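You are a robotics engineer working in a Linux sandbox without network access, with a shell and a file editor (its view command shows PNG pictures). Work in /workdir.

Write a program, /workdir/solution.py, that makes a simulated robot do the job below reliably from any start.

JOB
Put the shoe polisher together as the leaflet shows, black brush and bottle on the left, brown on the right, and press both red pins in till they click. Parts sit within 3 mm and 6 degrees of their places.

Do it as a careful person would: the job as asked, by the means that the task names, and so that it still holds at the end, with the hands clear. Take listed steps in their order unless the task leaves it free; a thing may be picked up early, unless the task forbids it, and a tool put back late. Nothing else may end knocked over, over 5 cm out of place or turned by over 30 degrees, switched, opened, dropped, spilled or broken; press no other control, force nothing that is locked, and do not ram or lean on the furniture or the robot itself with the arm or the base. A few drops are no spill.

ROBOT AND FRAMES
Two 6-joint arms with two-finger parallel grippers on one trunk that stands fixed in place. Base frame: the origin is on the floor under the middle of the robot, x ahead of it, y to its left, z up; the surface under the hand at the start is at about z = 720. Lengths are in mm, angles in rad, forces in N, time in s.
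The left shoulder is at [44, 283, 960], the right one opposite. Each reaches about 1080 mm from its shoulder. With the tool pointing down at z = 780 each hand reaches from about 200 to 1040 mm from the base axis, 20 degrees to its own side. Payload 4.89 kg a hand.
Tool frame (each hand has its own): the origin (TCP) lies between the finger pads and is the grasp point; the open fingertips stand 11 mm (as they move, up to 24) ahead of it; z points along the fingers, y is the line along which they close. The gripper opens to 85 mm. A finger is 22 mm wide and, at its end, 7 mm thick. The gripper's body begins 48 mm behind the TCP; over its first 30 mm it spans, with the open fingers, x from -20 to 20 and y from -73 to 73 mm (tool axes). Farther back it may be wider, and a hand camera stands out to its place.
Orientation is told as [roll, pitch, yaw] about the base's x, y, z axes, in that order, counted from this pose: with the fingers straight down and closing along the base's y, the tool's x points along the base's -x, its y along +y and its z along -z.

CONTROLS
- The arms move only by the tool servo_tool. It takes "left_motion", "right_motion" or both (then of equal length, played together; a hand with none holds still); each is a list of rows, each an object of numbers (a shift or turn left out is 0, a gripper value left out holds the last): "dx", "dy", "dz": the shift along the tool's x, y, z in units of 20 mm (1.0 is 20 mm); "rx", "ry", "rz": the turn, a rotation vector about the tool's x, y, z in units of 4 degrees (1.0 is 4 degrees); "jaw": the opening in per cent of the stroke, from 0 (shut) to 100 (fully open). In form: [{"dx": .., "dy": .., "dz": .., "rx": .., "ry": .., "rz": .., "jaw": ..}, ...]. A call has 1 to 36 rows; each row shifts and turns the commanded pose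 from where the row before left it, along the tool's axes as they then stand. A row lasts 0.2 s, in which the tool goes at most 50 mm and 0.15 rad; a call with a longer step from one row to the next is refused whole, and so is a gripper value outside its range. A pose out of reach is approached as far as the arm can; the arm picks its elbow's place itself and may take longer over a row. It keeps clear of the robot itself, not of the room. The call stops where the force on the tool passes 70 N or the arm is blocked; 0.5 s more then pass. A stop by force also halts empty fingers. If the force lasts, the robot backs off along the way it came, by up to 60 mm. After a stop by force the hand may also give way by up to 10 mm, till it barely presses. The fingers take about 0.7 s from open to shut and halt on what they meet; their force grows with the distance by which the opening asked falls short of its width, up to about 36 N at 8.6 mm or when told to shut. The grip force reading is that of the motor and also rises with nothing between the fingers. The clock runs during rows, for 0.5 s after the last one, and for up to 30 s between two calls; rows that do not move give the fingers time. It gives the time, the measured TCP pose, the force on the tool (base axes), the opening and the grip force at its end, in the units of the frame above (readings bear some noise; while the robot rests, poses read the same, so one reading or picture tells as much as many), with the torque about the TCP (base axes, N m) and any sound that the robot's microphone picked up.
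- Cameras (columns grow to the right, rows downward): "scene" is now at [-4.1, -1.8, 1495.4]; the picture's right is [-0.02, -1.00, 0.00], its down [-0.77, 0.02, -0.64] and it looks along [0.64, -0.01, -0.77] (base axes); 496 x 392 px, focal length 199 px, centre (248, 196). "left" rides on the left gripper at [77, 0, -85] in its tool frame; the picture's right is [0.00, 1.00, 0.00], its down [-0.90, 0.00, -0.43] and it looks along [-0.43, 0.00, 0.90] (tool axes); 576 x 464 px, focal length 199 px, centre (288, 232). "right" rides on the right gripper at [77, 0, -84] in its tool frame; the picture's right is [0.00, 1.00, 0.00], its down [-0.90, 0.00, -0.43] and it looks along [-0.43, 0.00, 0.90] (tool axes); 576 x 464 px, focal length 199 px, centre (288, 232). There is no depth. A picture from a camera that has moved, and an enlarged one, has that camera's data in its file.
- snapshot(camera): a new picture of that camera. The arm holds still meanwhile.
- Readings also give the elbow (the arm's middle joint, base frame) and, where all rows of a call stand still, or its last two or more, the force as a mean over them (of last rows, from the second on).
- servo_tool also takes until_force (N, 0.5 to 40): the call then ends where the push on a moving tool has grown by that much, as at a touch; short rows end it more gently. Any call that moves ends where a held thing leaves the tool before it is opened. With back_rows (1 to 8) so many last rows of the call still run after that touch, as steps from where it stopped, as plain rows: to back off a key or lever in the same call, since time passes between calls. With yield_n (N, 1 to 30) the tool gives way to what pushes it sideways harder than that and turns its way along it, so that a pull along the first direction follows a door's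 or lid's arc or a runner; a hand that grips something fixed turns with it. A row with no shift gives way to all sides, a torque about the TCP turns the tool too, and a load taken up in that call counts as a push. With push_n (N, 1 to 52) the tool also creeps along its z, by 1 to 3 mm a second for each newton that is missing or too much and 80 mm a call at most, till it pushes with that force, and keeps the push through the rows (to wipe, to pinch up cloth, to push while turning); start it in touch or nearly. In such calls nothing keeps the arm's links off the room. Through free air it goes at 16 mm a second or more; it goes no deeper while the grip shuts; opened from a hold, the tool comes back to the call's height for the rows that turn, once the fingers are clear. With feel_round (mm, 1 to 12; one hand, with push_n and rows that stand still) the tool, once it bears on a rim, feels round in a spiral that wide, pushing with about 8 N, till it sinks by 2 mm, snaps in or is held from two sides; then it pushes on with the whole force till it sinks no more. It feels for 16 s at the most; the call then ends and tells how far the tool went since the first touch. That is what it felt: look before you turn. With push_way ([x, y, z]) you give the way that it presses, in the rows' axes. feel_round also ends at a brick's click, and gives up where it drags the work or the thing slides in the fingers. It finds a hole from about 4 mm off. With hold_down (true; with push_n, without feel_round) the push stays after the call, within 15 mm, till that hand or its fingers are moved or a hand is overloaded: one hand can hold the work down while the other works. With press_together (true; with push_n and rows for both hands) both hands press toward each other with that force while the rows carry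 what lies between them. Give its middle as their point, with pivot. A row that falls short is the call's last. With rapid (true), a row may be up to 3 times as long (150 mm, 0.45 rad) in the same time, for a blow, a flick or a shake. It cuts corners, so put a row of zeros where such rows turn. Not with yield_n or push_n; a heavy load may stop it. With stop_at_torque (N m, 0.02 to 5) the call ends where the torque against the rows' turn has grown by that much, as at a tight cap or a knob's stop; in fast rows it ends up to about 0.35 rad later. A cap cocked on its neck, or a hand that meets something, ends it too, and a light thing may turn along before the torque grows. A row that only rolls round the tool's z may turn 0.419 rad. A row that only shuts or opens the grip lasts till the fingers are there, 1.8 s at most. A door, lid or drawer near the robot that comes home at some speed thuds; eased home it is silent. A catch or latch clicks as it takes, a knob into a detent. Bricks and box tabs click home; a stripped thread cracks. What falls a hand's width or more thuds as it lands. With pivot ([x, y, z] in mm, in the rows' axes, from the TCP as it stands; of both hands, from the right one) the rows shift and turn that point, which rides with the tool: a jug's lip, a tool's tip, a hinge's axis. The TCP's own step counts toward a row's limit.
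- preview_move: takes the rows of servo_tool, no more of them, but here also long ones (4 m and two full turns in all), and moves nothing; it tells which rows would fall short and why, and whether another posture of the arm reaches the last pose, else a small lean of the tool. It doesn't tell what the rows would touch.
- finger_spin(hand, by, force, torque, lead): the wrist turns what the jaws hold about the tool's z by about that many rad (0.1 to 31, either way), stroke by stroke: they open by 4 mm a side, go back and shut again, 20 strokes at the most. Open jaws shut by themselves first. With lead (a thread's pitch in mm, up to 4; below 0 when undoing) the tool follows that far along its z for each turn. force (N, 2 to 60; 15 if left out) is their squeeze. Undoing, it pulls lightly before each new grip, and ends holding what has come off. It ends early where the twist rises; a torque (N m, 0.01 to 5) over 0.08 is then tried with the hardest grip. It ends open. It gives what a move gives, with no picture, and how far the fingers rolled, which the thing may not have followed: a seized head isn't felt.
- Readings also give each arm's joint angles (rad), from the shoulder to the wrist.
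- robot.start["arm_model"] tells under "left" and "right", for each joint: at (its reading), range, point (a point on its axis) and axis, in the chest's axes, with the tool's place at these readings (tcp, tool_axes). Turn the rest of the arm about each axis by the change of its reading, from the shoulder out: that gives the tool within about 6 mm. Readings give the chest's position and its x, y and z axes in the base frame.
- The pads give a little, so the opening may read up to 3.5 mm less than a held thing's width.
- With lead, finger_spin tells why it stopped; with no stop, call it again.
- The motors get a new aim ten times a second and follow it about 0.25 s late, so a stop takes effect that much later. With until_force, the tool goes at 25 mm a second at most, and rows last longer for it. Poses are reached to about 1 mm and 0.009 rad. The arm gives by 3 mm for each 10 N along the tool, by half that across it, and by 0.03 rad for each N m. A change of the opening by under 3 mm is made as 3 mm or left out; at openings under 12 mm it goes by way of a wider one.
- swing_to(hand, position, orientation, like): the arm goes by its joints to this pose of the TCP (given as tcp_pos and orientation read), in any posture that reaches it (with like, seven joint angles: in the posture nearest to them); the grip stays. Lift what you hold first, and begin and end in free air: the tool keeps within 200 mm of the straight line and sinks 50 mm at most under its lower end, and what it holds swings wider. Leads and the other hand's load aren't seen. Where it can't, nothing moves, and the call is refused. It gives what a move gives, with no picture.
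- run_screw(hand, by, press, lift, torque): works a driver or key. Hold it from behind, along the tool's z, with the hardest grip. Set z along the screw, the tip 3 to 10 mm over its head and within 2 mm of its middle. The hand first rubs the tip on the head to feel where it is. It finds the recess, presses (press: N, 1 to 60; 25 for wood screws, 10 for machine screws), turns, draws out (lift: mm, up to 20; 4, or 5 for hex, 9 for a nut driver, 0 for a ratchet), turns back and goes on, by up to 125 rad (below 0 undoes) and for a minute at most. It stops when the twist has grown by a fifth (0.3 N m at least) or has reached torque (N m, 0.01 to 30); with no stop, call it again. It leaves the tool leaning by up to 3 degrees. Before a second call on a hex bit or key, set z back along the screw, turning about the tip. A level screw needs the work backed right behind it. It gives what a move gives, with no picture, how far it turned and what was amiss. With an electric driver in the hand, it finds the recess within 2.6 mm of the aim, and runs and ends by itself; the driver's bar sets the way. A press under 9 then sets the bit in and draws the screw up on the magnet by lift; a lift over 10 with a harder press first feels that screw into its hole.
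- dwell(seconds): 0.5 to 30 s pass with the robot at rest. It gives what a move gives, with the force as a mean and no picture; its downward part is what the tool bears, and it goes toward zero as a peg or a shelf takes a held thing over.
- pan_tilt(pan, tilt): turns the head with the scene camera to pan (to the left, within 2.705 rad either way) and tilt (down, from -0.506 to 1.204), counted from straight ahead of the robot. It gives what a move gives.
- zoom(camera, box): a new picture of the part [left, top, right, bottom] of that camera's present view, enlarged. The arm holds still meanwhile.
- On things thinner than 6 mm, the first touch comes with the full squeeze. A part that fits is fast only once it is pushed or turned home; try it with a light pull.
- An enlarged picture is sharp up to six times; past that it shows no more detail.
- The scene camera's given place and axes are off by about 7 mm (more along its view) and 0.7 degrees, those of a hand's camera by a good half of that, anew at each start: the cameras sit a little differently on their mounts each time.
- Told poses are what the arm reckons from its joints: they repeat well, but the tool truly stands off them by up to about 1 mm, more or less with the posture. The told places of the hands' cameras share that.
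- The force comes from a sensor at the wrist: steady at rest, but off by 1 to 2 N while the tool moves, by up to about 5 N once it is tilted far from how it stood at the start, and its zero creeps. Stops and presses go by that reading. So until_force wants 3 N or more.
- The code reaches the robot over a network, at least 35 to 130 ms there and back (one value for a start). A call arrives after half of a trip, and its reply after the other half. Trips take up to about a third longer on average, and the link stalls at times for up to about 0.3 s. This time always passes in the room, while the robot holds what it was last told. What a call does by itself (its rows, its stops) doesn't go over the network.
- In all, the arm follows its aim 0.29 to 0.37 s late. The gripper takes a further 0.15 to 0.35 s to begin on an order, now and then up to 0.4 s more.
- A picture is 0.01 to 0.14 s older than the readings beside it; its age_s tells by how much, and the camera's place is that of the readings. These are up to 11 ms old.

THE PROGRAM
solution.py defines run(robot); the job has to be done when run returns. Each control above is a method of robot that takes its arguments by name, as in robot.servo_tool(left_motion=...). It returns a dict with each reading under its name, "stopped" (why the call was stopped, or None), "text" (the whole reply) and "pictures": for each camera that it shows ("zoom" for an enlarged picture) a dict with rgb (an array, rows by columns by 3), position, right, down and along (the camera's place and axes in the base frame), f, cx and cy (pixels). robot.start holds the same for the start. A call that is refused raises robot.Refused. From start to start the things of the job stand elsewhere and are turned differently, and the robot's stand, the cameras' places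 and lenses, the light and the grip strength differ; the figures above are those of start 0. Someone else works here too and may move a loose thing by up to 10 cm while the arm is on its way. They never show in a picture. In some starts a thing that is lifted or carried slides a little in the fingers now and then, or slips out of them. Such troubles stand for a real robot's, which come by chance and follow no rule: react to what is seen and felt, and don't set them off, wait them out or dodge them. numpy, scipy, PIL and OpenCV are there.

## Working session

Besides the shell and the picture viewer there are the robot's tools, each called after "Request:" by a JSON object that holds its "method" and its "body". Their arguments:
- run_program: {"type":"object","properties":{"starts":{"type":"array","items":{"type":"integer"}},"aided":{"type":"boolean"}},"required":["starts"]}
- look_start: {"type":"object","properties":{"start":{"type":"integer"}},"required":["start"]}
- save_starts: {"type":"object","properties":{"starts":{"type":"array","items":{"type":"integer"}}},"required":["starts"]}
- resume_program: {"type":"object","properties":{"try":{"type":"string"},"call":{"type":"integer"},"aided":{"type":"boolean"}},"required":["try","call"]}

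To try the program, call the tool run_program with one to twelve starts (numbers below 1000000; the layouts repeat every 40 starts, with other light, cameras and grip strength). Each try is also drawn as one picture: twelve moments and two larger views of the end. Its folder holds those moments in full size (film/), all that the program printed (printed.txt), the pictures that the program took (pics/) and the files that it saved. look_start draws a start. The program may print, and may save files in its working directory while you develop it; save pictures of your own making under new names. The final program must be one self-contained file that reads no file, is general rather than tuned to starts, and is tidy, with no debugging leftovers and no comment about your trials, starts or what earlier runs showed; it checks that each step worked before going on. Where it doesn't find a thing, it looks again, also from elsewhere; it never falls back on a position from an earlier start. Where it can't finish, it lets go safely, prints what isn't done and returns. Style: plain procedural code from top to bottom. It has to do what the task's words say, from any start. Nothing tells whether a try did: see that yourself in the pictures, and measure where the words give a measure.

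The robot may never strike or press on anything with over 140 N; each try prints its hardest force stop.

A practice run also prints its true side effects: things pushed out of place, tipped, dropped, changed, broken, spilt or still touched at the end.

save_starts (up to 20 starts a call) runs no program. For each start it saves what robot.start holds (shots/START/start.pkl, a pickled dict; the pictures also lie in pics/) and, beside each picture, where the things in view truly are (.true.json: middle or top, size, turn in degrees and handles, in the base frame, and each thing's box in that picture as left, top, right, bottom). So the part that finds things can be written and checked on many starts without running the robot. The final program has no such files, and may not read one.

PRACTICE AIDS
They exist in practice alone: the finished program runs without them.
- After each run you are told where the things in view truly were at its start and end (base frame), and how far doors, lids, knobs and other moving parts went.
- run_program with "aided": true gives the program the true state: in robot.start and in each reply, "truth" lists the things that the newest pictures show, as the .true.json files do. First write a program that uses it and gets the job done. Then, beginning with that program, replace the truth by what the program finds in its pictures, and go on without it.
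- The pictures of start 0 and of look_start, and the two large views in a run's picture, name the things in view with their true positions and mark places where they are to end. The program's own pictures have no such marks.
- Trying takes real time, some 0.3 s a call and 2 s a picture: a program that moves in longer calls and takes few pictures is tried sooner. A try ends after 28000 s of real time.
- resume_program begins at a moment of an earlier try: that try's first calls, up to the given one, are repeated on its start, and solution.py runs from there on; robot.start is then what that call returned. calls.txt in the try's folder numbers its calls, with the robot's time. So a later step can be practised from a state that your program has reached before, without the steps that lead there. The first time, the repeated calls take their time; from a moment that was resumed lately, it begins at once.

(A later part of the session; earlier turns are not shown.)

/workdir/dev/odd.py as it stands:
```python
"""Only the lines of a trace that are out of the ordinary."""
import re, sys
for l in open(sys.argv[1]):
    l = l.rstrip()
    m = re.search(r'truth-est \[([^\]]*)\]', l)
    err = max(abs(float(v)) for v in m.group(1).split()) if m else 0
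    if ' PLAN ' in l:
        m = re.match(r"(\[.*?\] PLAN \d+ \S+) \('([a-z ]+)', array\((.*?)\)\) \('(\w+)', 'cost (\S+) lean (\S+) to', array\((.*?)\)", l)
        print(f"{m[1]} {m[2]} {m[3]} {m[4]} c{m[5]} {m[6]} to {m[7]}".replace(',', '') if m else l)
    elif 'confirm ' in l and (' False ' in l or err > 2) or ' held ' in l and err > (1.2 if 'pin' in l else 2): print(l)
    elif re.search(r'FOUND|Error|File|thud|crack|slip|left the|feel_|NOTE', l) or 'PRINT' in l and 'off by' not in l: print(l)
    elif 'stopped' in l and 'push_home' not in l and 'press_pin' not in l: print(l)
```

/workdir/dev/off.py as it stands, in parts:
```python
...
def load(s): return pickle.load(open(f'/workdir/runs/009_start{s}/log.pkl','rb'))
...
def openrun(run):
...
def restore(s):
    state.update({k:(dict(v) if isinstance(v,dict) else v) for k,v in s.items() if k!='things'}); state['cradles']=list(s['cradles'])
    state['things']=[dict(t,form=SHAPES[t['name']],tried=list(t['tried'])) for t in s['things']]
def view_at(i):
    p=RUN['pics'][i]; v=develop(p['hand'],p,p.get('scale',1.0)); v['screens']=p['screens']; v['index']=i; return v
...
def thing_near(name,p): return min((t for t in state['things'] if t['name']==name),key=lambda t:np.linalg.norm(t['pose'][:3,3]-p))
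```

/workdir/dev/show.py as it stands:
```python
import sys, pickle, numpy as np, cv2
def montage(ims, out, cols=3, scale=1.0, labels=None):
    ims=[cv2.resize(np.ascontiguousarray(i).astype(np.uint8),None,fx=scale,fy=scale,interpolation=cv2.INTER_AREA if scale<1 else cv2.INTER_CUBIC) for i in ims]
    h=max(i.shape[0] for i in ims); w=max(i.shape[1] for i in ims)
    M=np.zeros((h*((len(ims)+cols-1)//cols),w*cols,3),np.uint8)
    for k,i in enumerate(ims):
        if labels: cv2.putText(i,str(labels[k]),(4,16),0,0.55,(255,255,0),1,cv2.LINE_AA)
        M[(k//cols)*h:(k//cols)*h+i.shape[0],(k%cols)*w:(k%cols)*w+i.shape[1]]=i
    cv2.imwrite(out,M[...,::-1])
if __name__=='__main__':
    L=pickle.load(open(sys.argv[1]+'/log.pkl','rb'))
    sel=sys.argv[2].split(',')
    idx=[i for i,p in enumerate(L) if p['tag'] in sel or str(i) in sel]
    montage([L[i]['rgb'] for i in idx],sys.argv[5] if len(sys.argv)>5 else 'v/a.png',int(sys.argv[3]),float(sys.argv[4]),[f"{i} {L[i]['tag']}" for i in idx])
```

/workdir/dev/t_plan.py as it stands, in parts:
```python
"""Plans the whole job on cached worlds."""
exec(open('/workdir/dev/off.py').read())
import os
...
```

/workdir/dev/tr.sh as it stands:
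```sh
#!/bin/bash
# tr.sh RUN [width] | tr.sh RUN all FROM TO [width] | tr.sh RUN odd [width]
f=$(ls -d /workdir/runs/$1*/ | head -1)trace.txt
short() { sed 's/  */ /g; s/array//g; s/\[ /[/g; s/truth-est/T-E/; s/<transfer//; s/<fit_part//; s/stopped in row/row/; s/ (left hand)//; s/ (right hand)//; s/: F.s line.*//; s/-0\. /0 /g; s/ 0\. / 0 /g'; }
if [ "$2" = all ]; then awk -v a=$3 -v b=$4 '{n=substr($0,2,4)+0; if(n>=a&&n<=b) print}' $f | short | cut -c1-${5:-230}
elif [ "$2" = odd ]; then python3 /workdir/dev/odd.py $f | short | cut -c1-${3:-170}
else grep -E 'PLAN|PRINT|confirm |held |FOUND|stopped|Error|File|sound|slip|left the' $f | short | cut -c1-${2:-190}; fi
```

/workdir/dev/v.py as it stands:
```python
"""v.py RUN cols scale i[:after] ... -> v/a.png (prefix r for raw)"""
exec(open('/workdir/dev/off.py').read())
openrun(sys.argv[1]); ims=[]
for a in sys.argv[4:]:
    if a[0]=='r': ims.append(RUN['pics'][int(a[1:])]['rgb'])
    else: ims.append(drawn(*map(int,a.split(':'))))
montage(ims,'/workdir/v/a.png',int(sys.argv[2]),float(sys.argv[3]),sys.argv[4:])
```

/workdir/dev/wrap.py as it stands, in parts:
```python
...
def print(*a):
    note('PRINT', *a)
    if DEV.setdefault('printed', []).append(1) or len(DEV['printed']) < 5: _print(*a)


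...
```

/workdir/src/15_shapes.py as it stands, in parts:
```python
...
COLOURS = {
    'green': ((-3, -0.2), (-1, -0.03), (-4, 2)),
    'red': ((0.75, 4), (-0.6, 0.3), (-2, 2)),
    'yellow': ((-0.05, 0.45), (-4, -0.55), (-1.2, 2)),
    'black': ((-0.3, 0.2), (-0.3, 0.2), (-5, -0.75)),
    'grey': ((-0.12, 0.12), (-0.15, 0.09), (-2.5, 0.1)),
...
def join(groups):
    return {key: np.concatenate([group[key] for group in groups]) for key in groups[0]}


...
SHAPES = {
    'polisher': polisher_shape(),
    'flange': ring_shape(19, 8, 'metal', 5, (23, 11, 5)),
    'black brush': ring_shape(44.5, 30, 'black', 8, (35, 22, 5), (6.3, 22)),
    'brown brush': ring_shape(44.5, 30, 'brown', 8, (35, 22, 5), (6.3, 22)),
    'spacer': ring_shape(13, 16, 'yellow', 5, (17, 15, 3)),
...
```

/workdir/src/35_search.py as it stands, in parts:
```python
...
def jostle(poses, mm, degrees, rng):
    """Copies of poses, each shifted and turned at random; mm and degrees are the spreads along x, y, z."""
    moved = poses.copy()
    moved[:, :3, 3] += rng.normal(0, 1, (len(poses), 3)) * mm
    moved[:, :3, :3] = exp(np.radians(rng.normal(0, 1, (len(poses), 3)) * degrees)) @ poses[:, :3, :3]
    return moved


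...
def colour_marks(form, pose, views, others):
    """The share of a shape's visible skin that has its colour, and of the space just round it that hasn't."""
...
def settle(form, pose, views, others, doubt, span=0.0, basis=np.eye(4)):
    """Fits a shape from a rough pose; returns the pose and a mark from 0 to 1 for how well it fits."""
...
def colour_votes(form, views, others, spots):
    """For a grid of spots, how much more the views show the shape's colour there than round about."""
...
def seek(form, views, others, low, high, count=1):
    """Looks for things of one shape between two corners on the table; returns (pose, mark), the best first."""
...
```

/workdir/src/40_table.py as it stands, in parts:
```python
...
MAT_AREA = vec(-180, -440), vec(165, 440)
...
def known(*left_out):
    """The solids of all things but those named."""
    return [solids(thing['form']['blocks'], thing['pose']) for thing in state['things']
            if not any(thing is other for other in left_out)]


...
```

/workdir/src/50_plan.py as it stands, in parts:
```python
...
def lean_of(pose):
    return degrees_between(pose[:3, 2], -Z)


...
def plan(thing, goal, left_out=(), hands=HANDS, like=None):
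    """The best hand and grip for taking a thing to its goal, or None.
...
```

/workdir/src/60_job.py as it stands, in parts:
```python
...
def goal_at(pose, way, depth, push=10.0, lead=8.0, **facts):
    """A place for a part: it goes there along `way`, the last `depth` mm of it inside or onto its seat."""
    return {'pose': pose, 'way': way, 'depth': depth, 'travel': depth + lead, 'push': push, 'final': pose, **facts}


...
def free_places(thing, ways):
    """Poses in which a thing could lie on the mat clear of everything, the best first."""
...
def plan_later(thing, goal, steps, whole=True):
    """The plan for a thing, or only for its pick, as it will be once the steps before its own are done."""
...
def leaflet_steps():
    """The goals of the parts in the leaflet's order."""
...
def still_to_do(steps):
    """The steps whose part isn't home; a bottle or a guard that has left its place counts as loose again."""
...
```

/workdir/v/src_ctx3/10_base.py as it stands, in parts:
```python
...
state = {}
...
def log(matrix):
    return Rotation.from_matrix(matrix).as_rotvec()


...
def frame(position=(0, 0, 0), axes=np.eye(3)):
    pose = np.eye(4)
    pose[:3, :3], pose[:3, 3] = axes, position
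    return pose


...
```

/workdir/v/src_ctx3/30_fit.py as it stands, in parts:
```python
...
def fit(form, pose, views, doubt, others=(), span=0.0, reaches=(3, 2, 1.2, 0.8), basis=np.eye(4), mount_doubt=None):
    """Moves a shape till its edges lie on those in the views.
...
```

View /workdir/v/a.png

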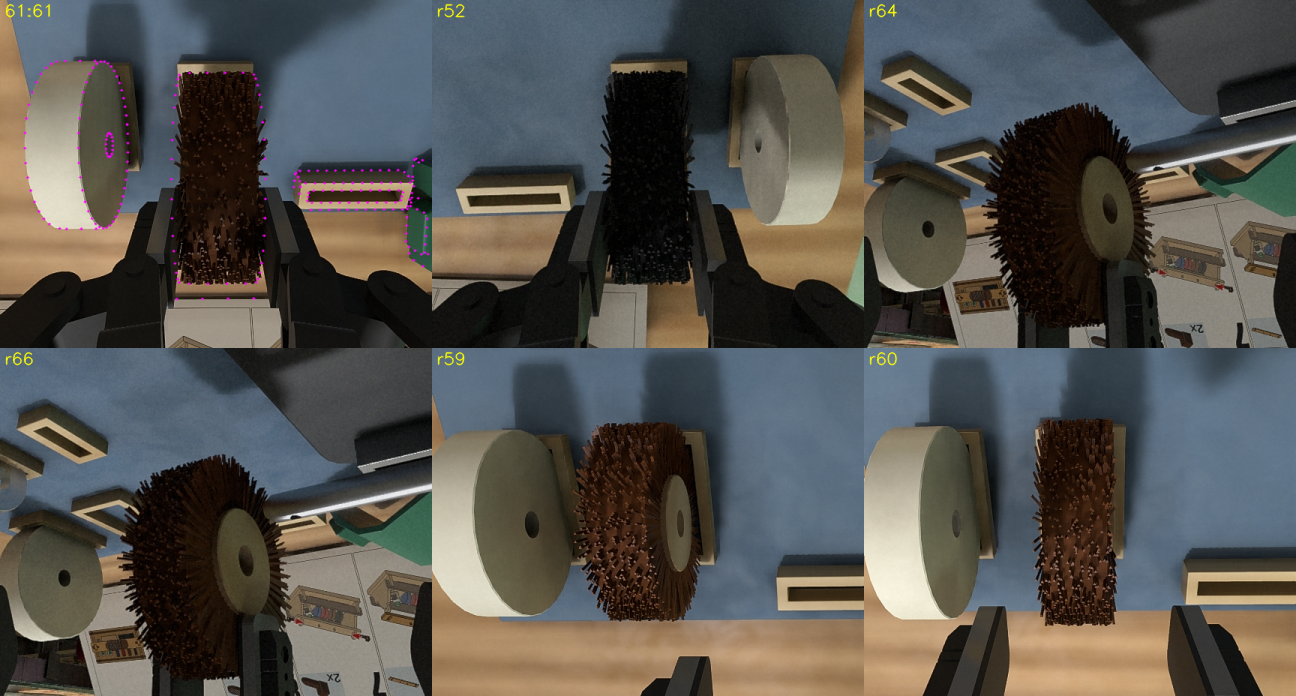

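```bash
cd /workdir && export OMP_NUM_THREADS=1 && cat > dev/moves.py <<'E'
"""Prints when things moved without being near a hand, and the machine's shifts."""
import pickle,glob,sys,numpy as np
np.set_printoptions(suppress=True,precision=1)
for run in sys.argv[1:]:
    R=pickle.load(open(glob.glob(f'/workdir/runs/{run}/log.pkl')[0],'rb')); M=R['end']['M']; print('==',run,M)
    last={}
    if run==sys.argv[1]: print(sorted({t['name'] for p in R['pics'] for t in p['truth'] or []}), R['pics'][30]['truth'][0])
    for i,p in enumerate(R['pics']):
        for t in p['truth'] or []:
            if 'polish' in t['name'] or 'machine' in t['name']:
                c=np.r_[t['centre'],t.get('turn',0) if np.isscalar(t.get('turn',0)) else 0]
                if t['name'] in last and np.abs(c-last[t['name']]).max()>0.4: print(i,p['state']['calls'],p['tag'],t['name'],c)
                last[t['name']]=c
E
python3 dev/moves.py 018_start8 018_start0 018_start1 018_start6 | cut -c1-600; cat runs/018_start8/printed.txt | tail -5; ls runs/018_start8
```

```text
== 018_start8 [ 700.5 -119.5  729. ]
['black brush wheel', 'black cream bottle', 'brown brush wheel', 'brown cream bottle', 'felt buff', 'green splash guard', 'metal flange', 'red locking pin', 'yellow spacer'] {'name': 'metal flange', 'centre': [685.0, 170.0, 747.0], 'size': [37.0, 37.0, 8.0], 'yaw': 0.0, 'tilt': 90, 'foot_top_z': [729.0, 766.0]}
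== 018_start0 [600. -70. 729.]
== 018_start1 [700.  30. 729.]
== 018_start6 [650. -70. 729.]
Not done: the guard on the right is not fitted.
calls.txt
film
film.png
log.pkl
pics
pics.bin
printed.txt
solution.py
trace.txt
```

```bash
cd /workdir && export OMP_NUM_THREADS=1 && cat > dev/moves.py <<'E'
"""Prints each change of the true places of things, with what the program was doing."""
import pickle,glob,sys,numpy as np
np.set_printoptions(suppress=True,precision=1)
for run in sys.argv[1:]:
    R=pickle.load(open(glob.glob(f'/workdir/runs/{run}/log.pkl')[0],'rb')); M=R['end']['M']; print('==',run,M)
    last=[]
    for i,p in enumerate(R['pics']):
        out=[]
        for t in p['truth'] or []:
            c=np.array(t['centre'])-M
            same=[l for l in last if l[0]==t['name']]
            near=min(same,key=lambda l:np.linalg.norm(l[1]-c),default=None)
            if near is None or np.linalg.norm(near[1]-c)>25:
                last.append([t['name'],c,i]); continue
            if np.linalg.norm(near[1]-c)>1.1 and i-near[2]>12: out.append(f"{t['name'].split()[-1]} {near[1]}->{c}"); near[1]=c
            if i-near[2]<=12: near[1]=c
        if out: print(i,p['state']['calls'],p['tag'][:30],'; '.join(out).replace('  ',' '))
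E
python3 dev/moves.py 018_start8 018_start6| cut -c1-260
```

```text
== 018_start8 [ 700.5 -119.5  729. ]
147 379 close_look<measure_held<line_u flange [ -0.5 -191.5  67. ]->[  0.5 -191.5  66. ]
== 018_start6 [650. -70. 729.]
113 289 close_look<measure_held<line_u flange [ -2. 191. 66.]->[ 0. 191. 67.]
122 313 close_look<measure_held<line_u flange [  0. -192.  66.]->[ -1. -191.  66.]
172 469 close_look<peek<look_again bottle [-113. 271.  37.]->[-121. 281.  37.]
179 485 close_look<measure_held<bring_ bottle [-113. 271.  67.]->[-121. 280.  67.]
180 487 close_look<measure_held<line_u bottle [ -1. 32. 141.]->[ -1. 28. 148.]
181 489 close_look<measure_held<line_u bottle [ -1. 28. 148.]->[ 1. 27. 148.]
182 491 close_look<measure_held<line_u bottle [ 1. 27. 148.]->[ -2. 30. 145.]
183 493 close_look<measure_held<line_u bottle [ -2. 30. 145.]->[ 0. 30. 142.]
184 500 close_look<peek<look_again bottle [-121. 281.  37.]->[-121. 283.  37.]
191 516 close_look<measure_held<bring_ bottle [-121. 280.  67.]->[-121. 283.  68.]
192 518 close_look<measure_held<line_u bottle [ 0. 30. 142.]->[ 0. 29. 139.]
194 524 close_look<measure_held<line_u bottle [ 0. 29. 139.]->[ 0. 31. 141.]
197 540 close_look<measure_held<line_u bottle [ 0. 31. 141.]->[ -1. 33. 141.]
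198 552 close_look<peek<look_again flange [ 0. 155. 66.]->[ 0. 157. 66.]; bottle [-121. 283.  37.]->[-135. 289.  37.]
205 568 close_look<measure_held<bring_ bottle [-121. 283.  68.]->[-135. 289.  68.]
206 570 close_look<measure_held<line_u bottle [ -1. 33. 141.]->[ -1. 29. 141.]
208 577 close_look<peek<measure_held bottle [ -1. 29. 141.]->[ -2. 32. 142.]
210 581 close_look<peek<measure_held bottle [ -2. 32. 142.]->[ 0. 30. 141.]
214 592 close_look<seen_at_rest<secure bottle [ 0. 30. 116.]->[ -1. 31. 115.]
```

```bash
cd /workdir && export OMP_NUM_THREADS=1 && grep -n "look .*look_round\|look .*tour<search\|FOUND" runs/018_start0/trace.txt | sed -n 5,24p | cut -c1-110; python3 dev/v.py 018_start0 3 0.75 r170 r171 r172 r179 r180 r181
```

```text
359:[ 282  507.1] FOUND 3.3s missing {'stand': 2}
546:[ 431  791.7] look 170 left look_round<search<assemble
548:[ 433  796.2] look 171 left look_round<search<assemble
550:[ 435  800.0] look 172 left look_round<search<assemble
555:[ 439  805.7] FOUND 4.3s missing {'black bottle': 1, 'stand': 2}
562:[ 444  815.1] look 179 left tour<search<assemble
564:[ 446  819.2] look 180 left tour<search<assemble
566:[ 448  821.9] look 181 left tour<search<assemble
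568:[ 450  825.0] look 182 left tour<search<assemble
570:[ 452  829.1] look 183 left tour<search<assemble
573:[ 455  837.8] look 184 right tour<search<assemble
575:[ 457  842.0] look 185 right tour<search<assemble
577:[ 459  844.7] look 186 right tour<search<assemble
579:[ 461  847.8] look 187 right tour<search<assemble
581:[ 463  851.9] look 188 right tour<search<assemble
586:[ 467  856.0] FOUND 4.4s missing {'black bottle': 1, 'stand': 2}
618:[ 492  898.0] look 201 right look_round<search<clear_a_guard
620:[ 494  902.1] look 202 right look_round<search<clear_a_guard
622:[ 497  911.1] look 203 right look_round<search<clear_a_guard
627:[ 501  916.8] FOUND 3.1s missing {'stand': 2}
```

View /workdir/v/a.png

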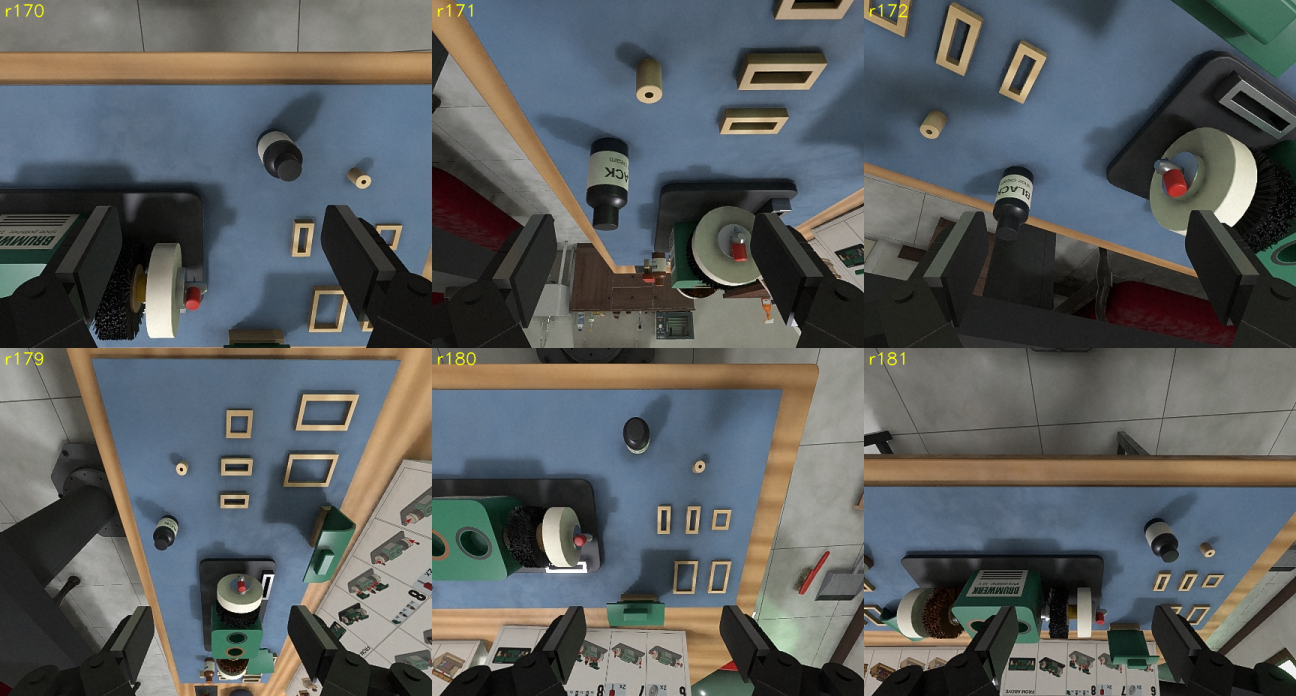

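```bash
cd /workdir && export OMP_NUM_THREADS=1 && cat > v/t.py <<'E'
exec(open('/workdir/dev/off.py').read())
openrun('018_start0'); restore(RUN['pics'][175]['state'])
V=[view_at(i) for i in range(170,176)]
form=SHAPES['black bottle']; others=known()
low,high=MAT_AREA; step=max(form['size']/4,4.0)
spots=np.stack(np.meshgrid(np.arange(low[0],high[0],step),np.arange(low[1],high[1],step),0.0),-1)[:,:,0]
v=colour_votes(form,V,others,spots)
for _ in range(6):
    k=np.unravel_index(v.argmax(),v.shape); print(spots[k],v[k]); v[np.linalg.norm(spots-spots[k],axis=2)<41]=0
p=frame((-129,247,37.5)); print(settle(form,p,V[:3],others,(4,4,4,6,6,6)), colour_marks(form,p,V[:3],others))
ims=[((V[i]['colours'][list(COLOURS).index(c)].astype(np.float32)+1)*127).astype(np.uint8)[...,None].repeat(3,2) for c in ('black','white') for i in range(3)]
montage(ims,'/workdir/v/a.png',3,0.6,['']*6)
im=V[1]['rgb']; print(im[270:275,235:238].mean((0,1)), im[200:204,232:236].mean((0,1)), im[100:120,100:150].mean((0,1)),im[340:344,120:124].mean((0,1)))
E
python3 v/t.py
```

```text
[-37.49 150.42   0.  ] 0.5704875854016234
[-47.66 109.7    0.  ] 0.5215662372010941
[ -37.49 -124.43    0.  ] 0.5103686061777684
[-37.49 -73.53   0.  ] 0.5030571775847505
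[ -78.2  -114.25    0.  ] 0.4624262043888455
[-78.2  -63.35   0.  ] 0.4396659945594382
(array([[   1.  ,   -0.  ,    0.01, -129.57],
       [   0.  ,    1.  ,    0.  ,  247.5 ],
       [  -0.01,   -0.  ,    1.  ,   38.04],
       [   0.  ,    0.  ,    0.  ,    1.  ]]), 0.7493750098020864) (np.float64(0.7916350527747806), np.float64(0.8955061045693304))
[31.2  32.93 32.27] [84.88 94.   82.12] [ 95.22 116.1  139.05] [24.38 24.12 23.38]
```

View /workdir/v/a.png

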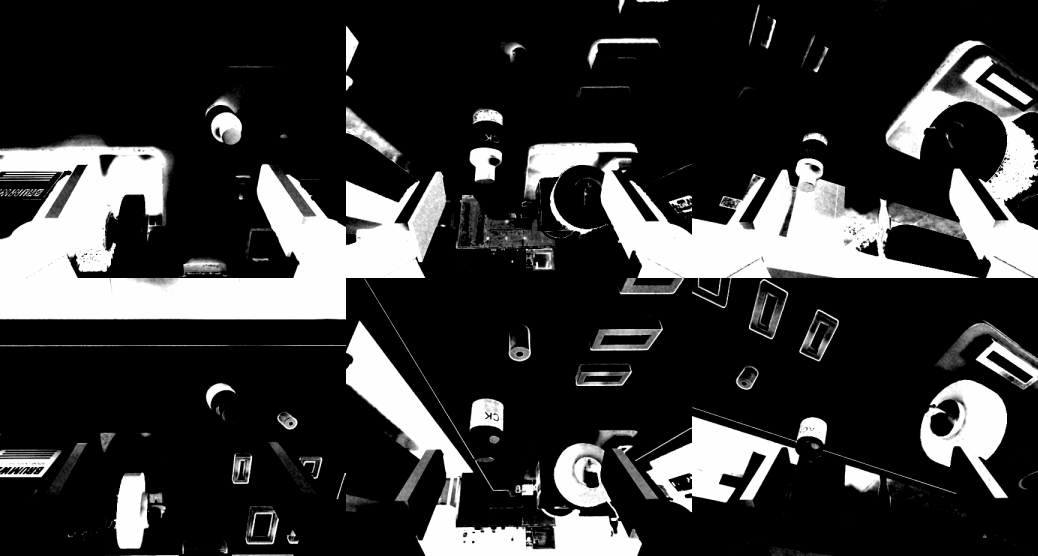

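```bash
cd /workdir && export OMP_NUM_THREADS=1 && dev/tr.sh 018_start12 all 504 552 150 | grep -v "^\[.*\] [lr] " | head -40; python3 dev/v.py 018_start12 3 0.75 197:199 198:199 202:204 203:204 207:209 208:209
```

```text
[504 944.1] look 196 scene head_views<keep_watch<assemble
[504 944.1] watch 17 gu78 gu69 bl76 br71
[504 944.1] NOTE no plan 17 guard
[504 944.1] NOTE look again guard [233.3 79.9 -0.1] 0.69 assemble<_run_code<_run_module_as_main
[506 950.1] look 197 left close_look<peek<look_again
[508 953.4] look 198 left close_look<peek<look_again
[508 953.4] confirm guard [197, 198] True mark 0.56 [232.6 77.3 9.1] moved [-0.7 -2.5 9.1] axis [92. -7. 39.] (T-E [-1.6 1.7 13.9] tilt 48)
[510 961.0] look 199 scene head_views<keep_watch<assemble
[511 961.0] look 200 scene head_views<keep_watch<assemble
[512 961.0] look 201 scene head_views<keep_watch<assemble
[512 961.0] watch 18 gu89 gu63 bl78 br70
[512 961.0] NOTE no plan 18 guard
[512 961.0] NOTE look again guard [232.6 77.3 9.1] 0.63 assemble<_run_code<_run_module_as_main
[514 967.0] look 202 left close_look<peek<look_again
[516 972.7] look 203 left close_look<peek<look_again
[516 972.7] confirm guard [202, 203] True mark 0.62 [230.3 79.6 13.1] moved [-2.3 2.2 4.1] axis [91. 0 41.] (T-E [0.7 -0.6 9.9] tilt 48)
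[518 980.1] look 204 scene head_views<keep_watch<assemble
[519 980.1] look 205 scene head_views<keep_watch<assemble
[520 980.1] look 206 scene head_views<keep_watch<assemble
[520 980.1] watch 19 gu89 gu80 bl77 br70
[520 980.1] NOTE no plan 19 guard
[520 980.1] NOTE look again guard [230.3 79.6 13.1] 0.80 assemble<_run_code<_run_module_as_main
[522 986.0] look 207 left close_look<peek<look_again
[524 992.5] look 208 left close_look<peek<look_again
[524 992.5] confirm guard [207, 208] True mark 0.93 [231.2 79.7 23.6] moved [0.9 0.1 10.5] axis [73. 0 68.] (T-E [-0.2 -0.7 -0.6] tilt 48)
[526 1000.6] look 209 scene head_views<keep_watch<assemble
[527 1000.6] look 210 scene head_views<keep_watch<assemble
[528 1000.6] look 211 scene head_views<keep_watch<assemble
[528 1000.6] watch 20 gu88 gu83 bl76 br70
[528 1000.6] PLAN 20 2.3s ('guard', ([231.2, 79.7, 23.6])) ('left', 'cost 1.2 lean 23/5 to', ([-140. , 240. , 7.7]), 'grip', ([62.3, 0 , 26.3]), 52, 4
[530 1008.6] look 212 left close_look<side_view<approach
[532 1010.5] look 213 left close_look<approach
[532 1010.5] confirm guard [212, 213] True mark 0.88 [231.6 79.2 23.3] moved [0.4 -0.5 -0.3] axis [74. 0 68.] (T-E [-0.6 -0.2 -0.3] tilt 48)
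[538 1019.1] look 214 left close_look<measure_held<bring_home
[538 1019.1] held guard change [0.4 -0.8 -0.2] [-0.4 0.4 0 ] (T-E [-0.4 0 0.1] tilt 48)
[540 1025.0] look 215 left close_look<measure_held<line_up
[540 1025.0] held guard change [-0.2 0 0.4] [-0.8 -0.2 -0.1] (T-E [0 -0.5 0.5] tilt 65)
[546 1033.2] look 216 left close_look<seen_at_rest<carry_out
[548 1038.0] look 217 left close_look<peek<seen_at_rest
[548 1038.0] confirm guard [216, 217] True mark 0.89 [-139.5 240.3 6.9] moved [0.4 -0.1 -0.2] axis [0. -90. 43.] (T-E [0.5 -0.3 0.1] tilt 65)
```

View /workdir/v/a.png

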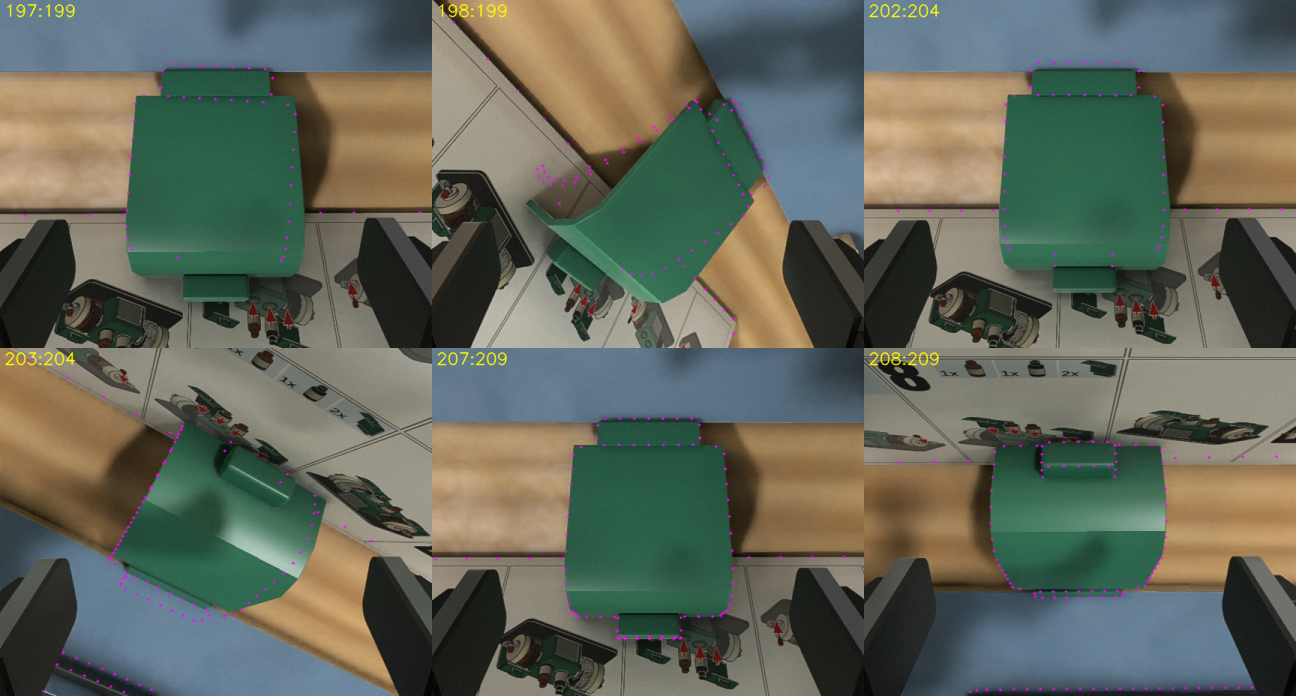

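```bash
cd /workdir && export OMP_NUM_THREADS=1 && cp -r src v/src_ctx4 && cat dev/sub.py && sed -n 120,200p dev/wrap.py && cat > v/t.py <<'E'
exec(open('/workdir/dev/off.py').read())
openrun('018_start12')
for a,b in ((197,198),(202,203)):
  for mode in (0,1):
    restore(RUN['pics'][a]['state']); V=[view_at(a),view_at(b)]
    g=thing_near('guard',(230,80,0)); leaf=[t for t in state['things'] if t['name']=='leaflet']
    others=known(g) if mode==0 else known(g,*leaf)
    spot=g['pose'][:2,3]; t=time.time()
    r=seek(g['form'],V,others,spot-45,spot+45)
    print(a,mode,[(p[:3,3],m) for p,m in r],time.time()-t)
print([(t['pose'][:3,3],t['pose'][:3,2]) for t in leaf])
E
python3 v/t.py
```

```text
def sub(p,*pairs):
    s=open(p).read()
    for a,b in pairs:
        assert s.count(a)==1,(p,s.count(a),a); s=s.replace(a,b)
    open(p,'w').write(s)
def swap(p,start,end,new):
    s=open(p).read(); a=s.index(start); b=s.index(end,a) if end else len(s)
    open(p,'w').write(s[:a]+new+s[b:])

@wrap('next_move')
def _(f, *a, **k):
    thing, job = f(*a, **k)
    if not job: note('NOTE no plan', len(PLANS) - 1, a[1][0]['name'])
    return thing, job


@wrap('carry_out')
def _(f, thing, job):
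    t = DEV['t']
    note('PLAN', len(PLANS) - 1, f'{_time.process_time() - t:.1f}s', thing and (thing['name'], thing['pose'][:3, 3]),
         job and (job['hand'], f"cost {job['cost']:.1f} lean {lean_of(job['pick']):.0f}/{lean_of(job['put']):.0f} to", job['to'][:3, 3], 'grip', inv(job['grip']['pose'])[:3, 3], job['opening'], job['release'], 'askew' * (job['grip']['entry'] is not job['grip']['pose'])))
    f(thing, job)


PLANS = []


@wrap('add_missing')
def _(f, *a, **k):
    t = _time.process_time(); had = list(state['things']); f(*a, **k)
    note('FOUND', f'{_time.process_time() - t:.1f}s', 'missing', {n: c - sum(t['name'] == n for t in state['things']) for n, c in KIT.items() if c != sum(t['name'] == n for t in state['things'])})
    DEV['truth'] = LOG[-1]['truth']
    for thing in state['things']:
        if not any(thing is h for h in had): note('     ', thing['name'], thing['pose'][:3, 3], (thing['pose'][:3, 2] * 100).round(), truth_near(thing))


_print = print
def print(*a):
    note('PRINT', *a)
    if DEV.setdefault('printed', []).append(1) or len(DEV['printed']) < 5: _print(*a)


@wrap('run')
def _(f, robot):
    try:
        globals().get('MAIN', f)(Spy(robot))
    except BaseException:
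        TRACE.append(traceback.format_exc()); _print(traceback.format_exc()[-1500:])
    import resource; note('NOTE memory', resource.getrusage(0).ru_maxrss // 1024, 'MB cpu', round(_time.process_time()))
    open('trace.txt', 'w').write('\n'.join(TRACE) + '\n')
    pickle.dump({'pics': LOG, 'plans': PLANS, 'end': snapshot_state()}, open('log.pkl', 'wb'))
197 0 [] 1.4059922695159912
197 1 [(array([231.97,  79.58,  23.19]), 0.8967361684833254)] 1.5539884567260742
202 0 [(array([231.53,  79.56,  23.4 ]), 0.8993191855308579)] 1.685086727142334
202 1 [(array([227.48,  79.11,  25.22]), 0.586253302789505)] 1.687140703201294
[(array([341.71, 104.56, 124.6 ]), array([-0.87, -0.02,  0.5 ])), (array([ 344.32, -515.19,  123.97]), array([-0.88, -0.04,  0.48]))]
```

```bash
cd /workdir && export OMP_NUM_THREADS=1 && cat > v/t.py <<'E'
exec(open('/workdir/dev/off.py').read())
openrun('018_start12')
for a,b in ((197,198),(202,203),(207,208)):
    restore(RUN['pics'][a]['state']); V=[view_at(a),view_at(b)]
    g=thing_near('guard',(230,80,0)); others=known(g); form=g['form']
    for reaches in ((8,8,6,4),(12,12,8,8,6),(16,16,12,12,8,8,6)):
        t=time.time()
        p=fit(form,g['pose'],V,(15,15,15,20,20,20),others,0,reaches)[0]
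        p,m=settle(form,p,V,others,(4,4,4,6,6,6)); print(a,reaches,p[:3,3],round(m,2),round(time.time()-t,2))
    t=time.time(); rng=np.random.default_rng(0)
    r=[settle(form,p,V,others,(8,8,8,12,12,12),span=10) for p in jostle(np.tile(g['pose'],(10,1,1)),7,8,rng)]
    print(np.array([m for p,m in r]),time.time()-t)
E
python3 v/t.py
```

```text
197 (8, 8, 6, 4) [232.98  78.57  15.34] 0.59 0.04
197 (12, 12, 8, 8, 6) [231.94  79.58  23.17] 0.9 0.04
197 (16, 16, 12, 12, 8, 8, 6) [231.94  79.58  23.17] 0.9 0.05
[0.54 0.46 0.53 0.4  0.46 0.39 0.5  0.59 0.53 0.4 ] 0.5313935279846191
202 (8, 8, 6, 4) [231.25  79.61  23.65] 0.89 0.04
202 (12, 12, 8, 8, 6) [231.25  79.61  23.65] 0.89 0.04
202 (16, 16, 12, 12, 8, 8, 6) [231.25  79.61  23.65] 0.89 0.04
[0.9  0.77 0.77 0.34 0.54 0.49 0.67 0.83 0.7  0.42] 0.4527699947357178
207 (8, 8, 6, 4) [231.17  79.69  23.64] 0.93 0.04
207 (12, 12, 8, 8, 6) [231.18  79.69  23.65] 0.92 0.05
207 (16, 16, 12, 12, 8, 8, 6) [231.17  79.69  23.64] 0.93 0.05
[0.76 0.88 0.65 0.42 0.39 0.36 0.59 0.89 0.89 0.88] 0.5582602024078369
```

```bash
cd /workdir && export OMP_NUM_THREADS=1 && cat dev/t_plan.py; cat > v/t.py <<'E'
exec(open('/workdir/dev/off.py').read())
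openrun('018_start3'); restore(RUN['plans'][15]); steps=leaflet_steps(); todo=still_to_do(steps)
for t in state['things']:
    if not t['fitted']: print(t['name'],t['pose'][:3,3],t['pose'][:3,2])
print(state['base']['left'][:3,3])
pin=thing_near('pin',(-204,274,0))
t=time.time(); j=plan(pin,None); print(j and (j['cost'],lean_of(j['pick'])),time.time()-t)
t=time.time(); F=free_places(pin,[]); print(len(F),time.time()-t)
for _,yaw,pose in F[:40:4]:
    t=time.time(); later=plan_later(dict(pin,pose=pose,tried=[],was=pin),todo[0],todo); t1=time.time()
    job=plan(pin,goal_at(pose,-Z,0,5,20))
    print(yaw,pose[:3,3],later and round(later['cost'],1),job and round(job['cost'],1),round(t1-t,1),round(time.time()-t1,1))
E
timeout 500 python3 v/t.py
```

```text
"""Plans the whole job on cached worlds."""
exec(open('/workdir/dev/off.py').read())
import os
for s in sys.argv[1:]:
    if os.path.exists(f'/workdir/dev/world{s}.pkl'):
        W,B=pickle.load(open(f'/workdir/dev/world{s}.pkl','rb')); state.update(base=B,things=[],cradles=[])
        for n,p in W: new_thing(n,p)
    else:
        r,_,k=s.partition(':'); restore(openrun(r)['plans'][int(k or 0)])
    steps=leaflet_steps(); out=[f'{s} x{state["base"]["left"][0,3]:.0f}:']; T=time.time(); t=T
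    def carry_out(thing,job):
        global t
        d=f"{job['hand'][0]}{job['cost']:.1f}"+(f"/{lean_of(job['pick']):.0f}/{lean_of(job['put']):.0f}" if job['cost']>1.5 else '')+'a'*(job['grip']['entry'] is not job['grip']['pose'])+(f"({time.time()-t:.0f}s)" if time.time()-t>7 else ''); t=time.time()
        if 'number' in job['goal']:
            if job['cost']>1.5: out.append(f"{thing['name'][:2]}:{d}")
            thing['fitted']=job['goal']['number']; thing['pose']=job['goal']['final']
        else: out.append(f"[{thing['name']} {thing['pose'][:2,3].round()} aside {d} to {job['to'][:2,3]}]"); thing['pose']=job['to']
    keep_watch=lambda:None; look_again=lambda t:None; search=lambda l:None
    assemble(steps)
    print(*out,'MISSING' if any(missing(n) for n in PARTS) else '','LEFT',[st['name'] for st in still_to_do(steps)][:2],f'{time.time()-T:.0f}s',flush=True)
polisher [0. 0. 0.] [0. 0. 1.]
leaflet [341.41 101.76 127.63] [-0.86 -0.03  0.5 ]
leaflet [ 341.93 -345.23  123.18] [-0.87  0.01  0.49]
guard [-139.46 -179.91    6.51] [-0.    0.9   0.43]
guard [180.79  16.04   5.58] [ 0.   -0.9   0.44]
brown bottle [ -91.76 -296.45   37.6 ] [0.   0.01 1.  ]
bowl [  71.48 -578.41   14.01] [-0.    0.02  1.  ]
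nail brush [ -85.25 -578.33   11.27] [0.02 0.01 1.  ]
pin [-204.77  274.69   -1.23] [ 0.01  0.01 -1.  ]
post [-94.93 340.41  10.85] [-0.   -0.03  1.  ]
post [ -94.73 -340.54   10.92] [0.   0.01 1.  ]
stand [145.06 243.24   8.16] [0.02 0.01 1.  ]
stand [ 145.06 -243.24    8.16] [0.02 0.01 1.  ]
black bottle [-144.08  186.21   37.71] [ 0. -0.  1.]
[650.16  29.22 731.32]
(np.float64(1.7050054695287344), np.float64(44.359646542657316)) 0.18711614608764648
1632 1.757643461227417
45 [-170.    270.      6.97] None None 0.2 0.2
225 [-170.    270.      6.97] 2.8 None 1.7 0.2
45 [-170.    300.      6.97] None None 0.2 0.2
225 [-170.    300.      6.97] 2.8 None 1.8 0.2
45 [-170.    330.      6.97] None None 0.2 0.2
270 [-170.    330.      6.97] 2.8 None 0.9 0.2
90 [-155.    270.      6.97] 2.8 None 1.4 0.2
270 [-155.    270.      6.97] 2.8 None 0.9 0.2
135 [-170.    360.      6.97] 3.1 None 1.1 0.2
315 [-170.    360.      6.97] 2.8 None 1.0 0.1
```

```bash
cd /workdir && grep -H "look again.*keep_watch\|forget.*approach" runs/01[5678]_start*/trace.txt | cut -c1-150; for s in 6 7; do dev/tr.sh 018_start$s odd 150 | grep -v "PLAN.*\(spacer\|buff\|flange\)" | tail -32; done
```

```text
runs/018_start0/trace.txt:[ 528  957.8] NOTE look again black bottle [-154.5 -201.9   17.7] 0.00 keep_watch<assemble<_run_code
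runs/018_start1/trace.txt:[ 186  381.5] NOTE look again buff [  95.1 -402.2   41.4] 0.28 keep_watch<assemble<_run_code
runs/018_start8/trace.txt:[ 545 1042.9] NOTE forget None ['guard'] approach<transfer<carry_out
[446 899.0] l bring_home<carry_out 2 rows push_=10.0 feel_=5 p [-1.9 22.6 151.6] miss [-2. -2.9 -0.5] F [5.8, -6.6, 12.2] gap 33.2 the left tool went 
[450 903.2] held black bottle W change [0.1 -0.3 0.2] [0.5 -0.2 0.1] (T-E [0.2 2.1 0.4] tilt 16)
[453 924.4] l bring_home<carry_out 2 rows push_=10.0 feel_=6 p [0.2 19. 149.3] miss [0. -6.3 -2.3] F [0.1, -5.3, 7.4] gap 33.2 the left tool went sinc
[457 928.5] held black bottle W change [-0.2 -0.2 0 ] [0.6 0.1 0.3] (T-E [0 2.8 0.1] tilt 17)
[460 949.7] l bring_home<carry_out 2 rows push_=10.0 feel_=7 p [-1.2 21.2 150.8] miss [-1.3 -5.2 -1.2] F [-0.4, -2.6, 7.9] gap 33.2 the left tool went
[462 952.5] NOTE lay_down
[467 964.6] NOTE look again black bottle [-112.5 271.2 39.7] 0.00 transfer<carry_out<assemble
[475 976.3] PLAN 14 0.0s black bottle [-120.8 280.6 37.8] left c-0.1 0/0 to [0. 29. 115.1]
[485 992.0] held black bottle change [-0.4 0.4 8.4] [-0.4 -6.9 0 ] (T-E [-0.2 -0.5 7.9] tilt 0)
[487 996.7] held black bottle change [3.8 -0.8 -1.8] [0.3 22.9 0.1] (T-E [2.9 -2.9 5.2] tilt 7)
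[489 1000.0] held black bottle change [-6.1 0.5 -1.6] [-1.6 -27.9 0 ] (T-E [-2.9 2. 4. ] tilt 16)
[493 1005.5] NOTE lay_down
[498 1017.8] NOTE look again black bottle [-120.4 281.3 37.5] 0.00 transfer<carry_out<assemble
[506 1030.8] PLAN 15 0.0s black bottle [-120.9 283.2 38.1] left c-0.1 0/0 to [0. 29. 115.1]
[527 1083.1] l bring_home<carry_out 2 rows push_=10.0 feel_=5 p [-6.2 19.6 150.4] miss [-7. 0.3 1.9] F [-1.4, -5.6, 13.0] gap 34.0 the left tool went 
[531 1087.1] held black bottle W change [-1.8 0.5 0.2] [0.1 16.6 -0.1] (T-E [-0.6 3.1 1.6] tilt 36)
[533 1089.4] held black bottle W change [-0.2 0 0. ] [0.1 0.3 -0.1] (T-E [-0.3 3.6 0.4] tilt 19)
[536 1110.6] l bring_home<carry_out 2 rows push_=10.0 feel_=6 p [-1.1 29. 152.6] miss [-1.4 2.6 0.7] F [-2.0, -6.2, 9.1] gap 34.0 the left tool went s
[540 1114.7] held black bottle W change [0 0.1 0 ] [0.3 -0.2 0 ] (T-E [-0.6 3.7 0.5] tilt 18)
[543 1135.9] l bring_home<carry_out 2 rows push_=10.0 feel_=7 p [-1.5 22.8 150.9] miss [-1.6 -3.5 -0.7] F [-0.1, -1.9, 6.7] gap 34.0 the left tool wen
[545 1138.7] NOTE lay_down
[547 1146.7] l lay_down<carry_out 14 rows until=5 p [-119.2 282.4 59.1] miss [-0.8 0.5 1.5] F [-3.0, 0.2, 0.8] gap 34.0 row 14
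[550 1151.3] NOTE look again black bottle [-121.8 283.4 39.5] 0.00 transfer<carry_out<assemble
[558 1162.9] PLAN 16 0.0s black bottle [-134.7 289.3 37.7] left c-0.1 0/0 to [0. 29. 115.1]
[573 1187.8] held black bottle change [-2.7 -0.5 0 ] [-0.2 -17.4 -0.1] (T-E [-1. 2.7 -0.4] tilt 1)
[587 1212.2] held black bottle W change [-0.7 0.2 0.1] [0.5 -0.9 0 ] (T-E [-0.1 2.3 0.4] tilt 1)
[598 1231.7] PLAN 17 0.0s brown bottle [-104.8 -283.2 37.3] right c-0.1 0/0 to [0. -29. 115.1]
[623 1270.2] PLAN 18 2.1s guard [194.5 226.2 4.2] left c0.7 8/5 to [-140. 240. 7.7]
[647 1319.2] PLAN 19 0.2s guard [-140.9 238.5 6.8] left c1.6 45/20 to [38. 116. 74.]
[657 1336.8] held guard change [-3.3 0.3 -2.1] [-0.5 -3.8 0 ] (T-E [0.4 -0.2 -5. ] tilt 65)
[681 1379.3] PLAN 20 0.1s guard [164.6 -80.5 7.8] right c1.7 29/40 to [38. -116. 74.]
[711 1434.5] NOTE memory 535 MB cpu 152
[49 76.8] FOUND 35.9s missing {'post': 1, 'stand': 1}
[52 76.8] PLAN 0 3.4s guard [97.4 -249.9 15. ] right c1.9 12/5 to [-140. -90. 7.7]
[128 232.0] PLAN 3 0.2s black brush [94.7 334.9 44.1] left c0.7 2/0 to [0. 97. 66.]
[148 267.1] confirm black brush [63, 64] False mark 0.34 [0.2 97.1 65.1] moved [0. 0 0.] axis [-1. -100. -1.] (T-E [-0.2 -0.1 0.9] tilt 90)
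[154 276.1] PLAN 4 0.1s brown brush [94.3 -334.6 44.3] right c0.7 2/0 to [0. -97. 66.]
[169 311.0] r bring_home<carry_out 2 rows push_=10.0 feel_=4 p [-1.2 -136.5 110.5] miss [0.8 53.4 -0.6] F [4.3, -3.8, -5.4] gap 30.1
[324 590.1] PLAN 11 2.2s pin [-155.6 397.7 6.6] left c2.5 45/45 to [0. 166.5 89.8]
[334 609.2] held pin change [0.9 0 1.6] [-0.8 9.5 -0.6] (T-E [-0.1 -1. 3.2] tilt 90)
[338 620.2] held pin W change [1.1 0.4 -0.4] [0 -0.1 0.3] (T-E [1.7 1.5 0.2] tilt 10)
[368 666.1] PLAN 12 1.0s pin [-123.1 -391.9 6.2] right c2.5 47/45 to [0. -166.5 89.8]
[402 734.2] PLAN 13 0.1s black bottle [-184.2 269.2 37.9] left c-0.1 0/0 to [0. 29. 115.1]
[427 773.2] PLAN 14 0.0s brown bottle [-121.7 -212.1 37.7] right c-0.1 0/0 to [0. -29. 115.1]
[452 810.3] PLAN 15 2.5s guard [154.1 78.7 3.4] left c0.9 0/5 to [-140. 240. 7.7]
[476 854.1] PLAN 16 0.2s guard [-139.8 239.4 6.7] left c1.7 55/10 to [38. 116. 74.]
[506 909.1] PLAN 17 0.1s guard [-139. -89.3 6.7] right c1.5 45/20 to [38. -116. 74.]
[516 925.1] held guard change [-3.5 1.1 -2.1] [-0.2 -4.2 -1. ] (T-E [0.2 0.4 -2.9] tilt 65)
[527 947.4] r bring_home<carry_out 2 rows push_=10.0 feel_=4 p [29.8 -116.5 148.8] miss [-0.4 -0.1 -16.5] F [-0.2, -0.5, -0.9] gap 36.0 the right tool
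[542 970.0] NOTE memory 557 MB cpu 117
```

```bash
cd /workdir && export OMP_NUM_THREADS=1 && grep -n "look.*measure_held" runs/018_start6/trace.txt | awk -F'[][]' '$2+0>430 && $2+0<460' | cut -c1-100; python3 dev/v.py 018_start6 3 0.75 162:163 163:164 165:167 166:167 167:169 168:169
```

```text
541:[ 433  860.5] look 165 left close_look<measure_held<bring_home
544:[ 435  864.9] look 166 left close_look<measure_held<line_up
548:[ 438  869.6] look 167 left close_look<measure_held<bring_home
552:[ 441  875.4] look 168 left close_look<measure_held<line_up
555:[ 443  877.7] look 169 left close_look<measure_held<line_up
563:[ 450  903.2] look 170 left close_look<measure_held<line_up
571:[ 457  928.5] look 171 left close_look<measure_held<line_up
```

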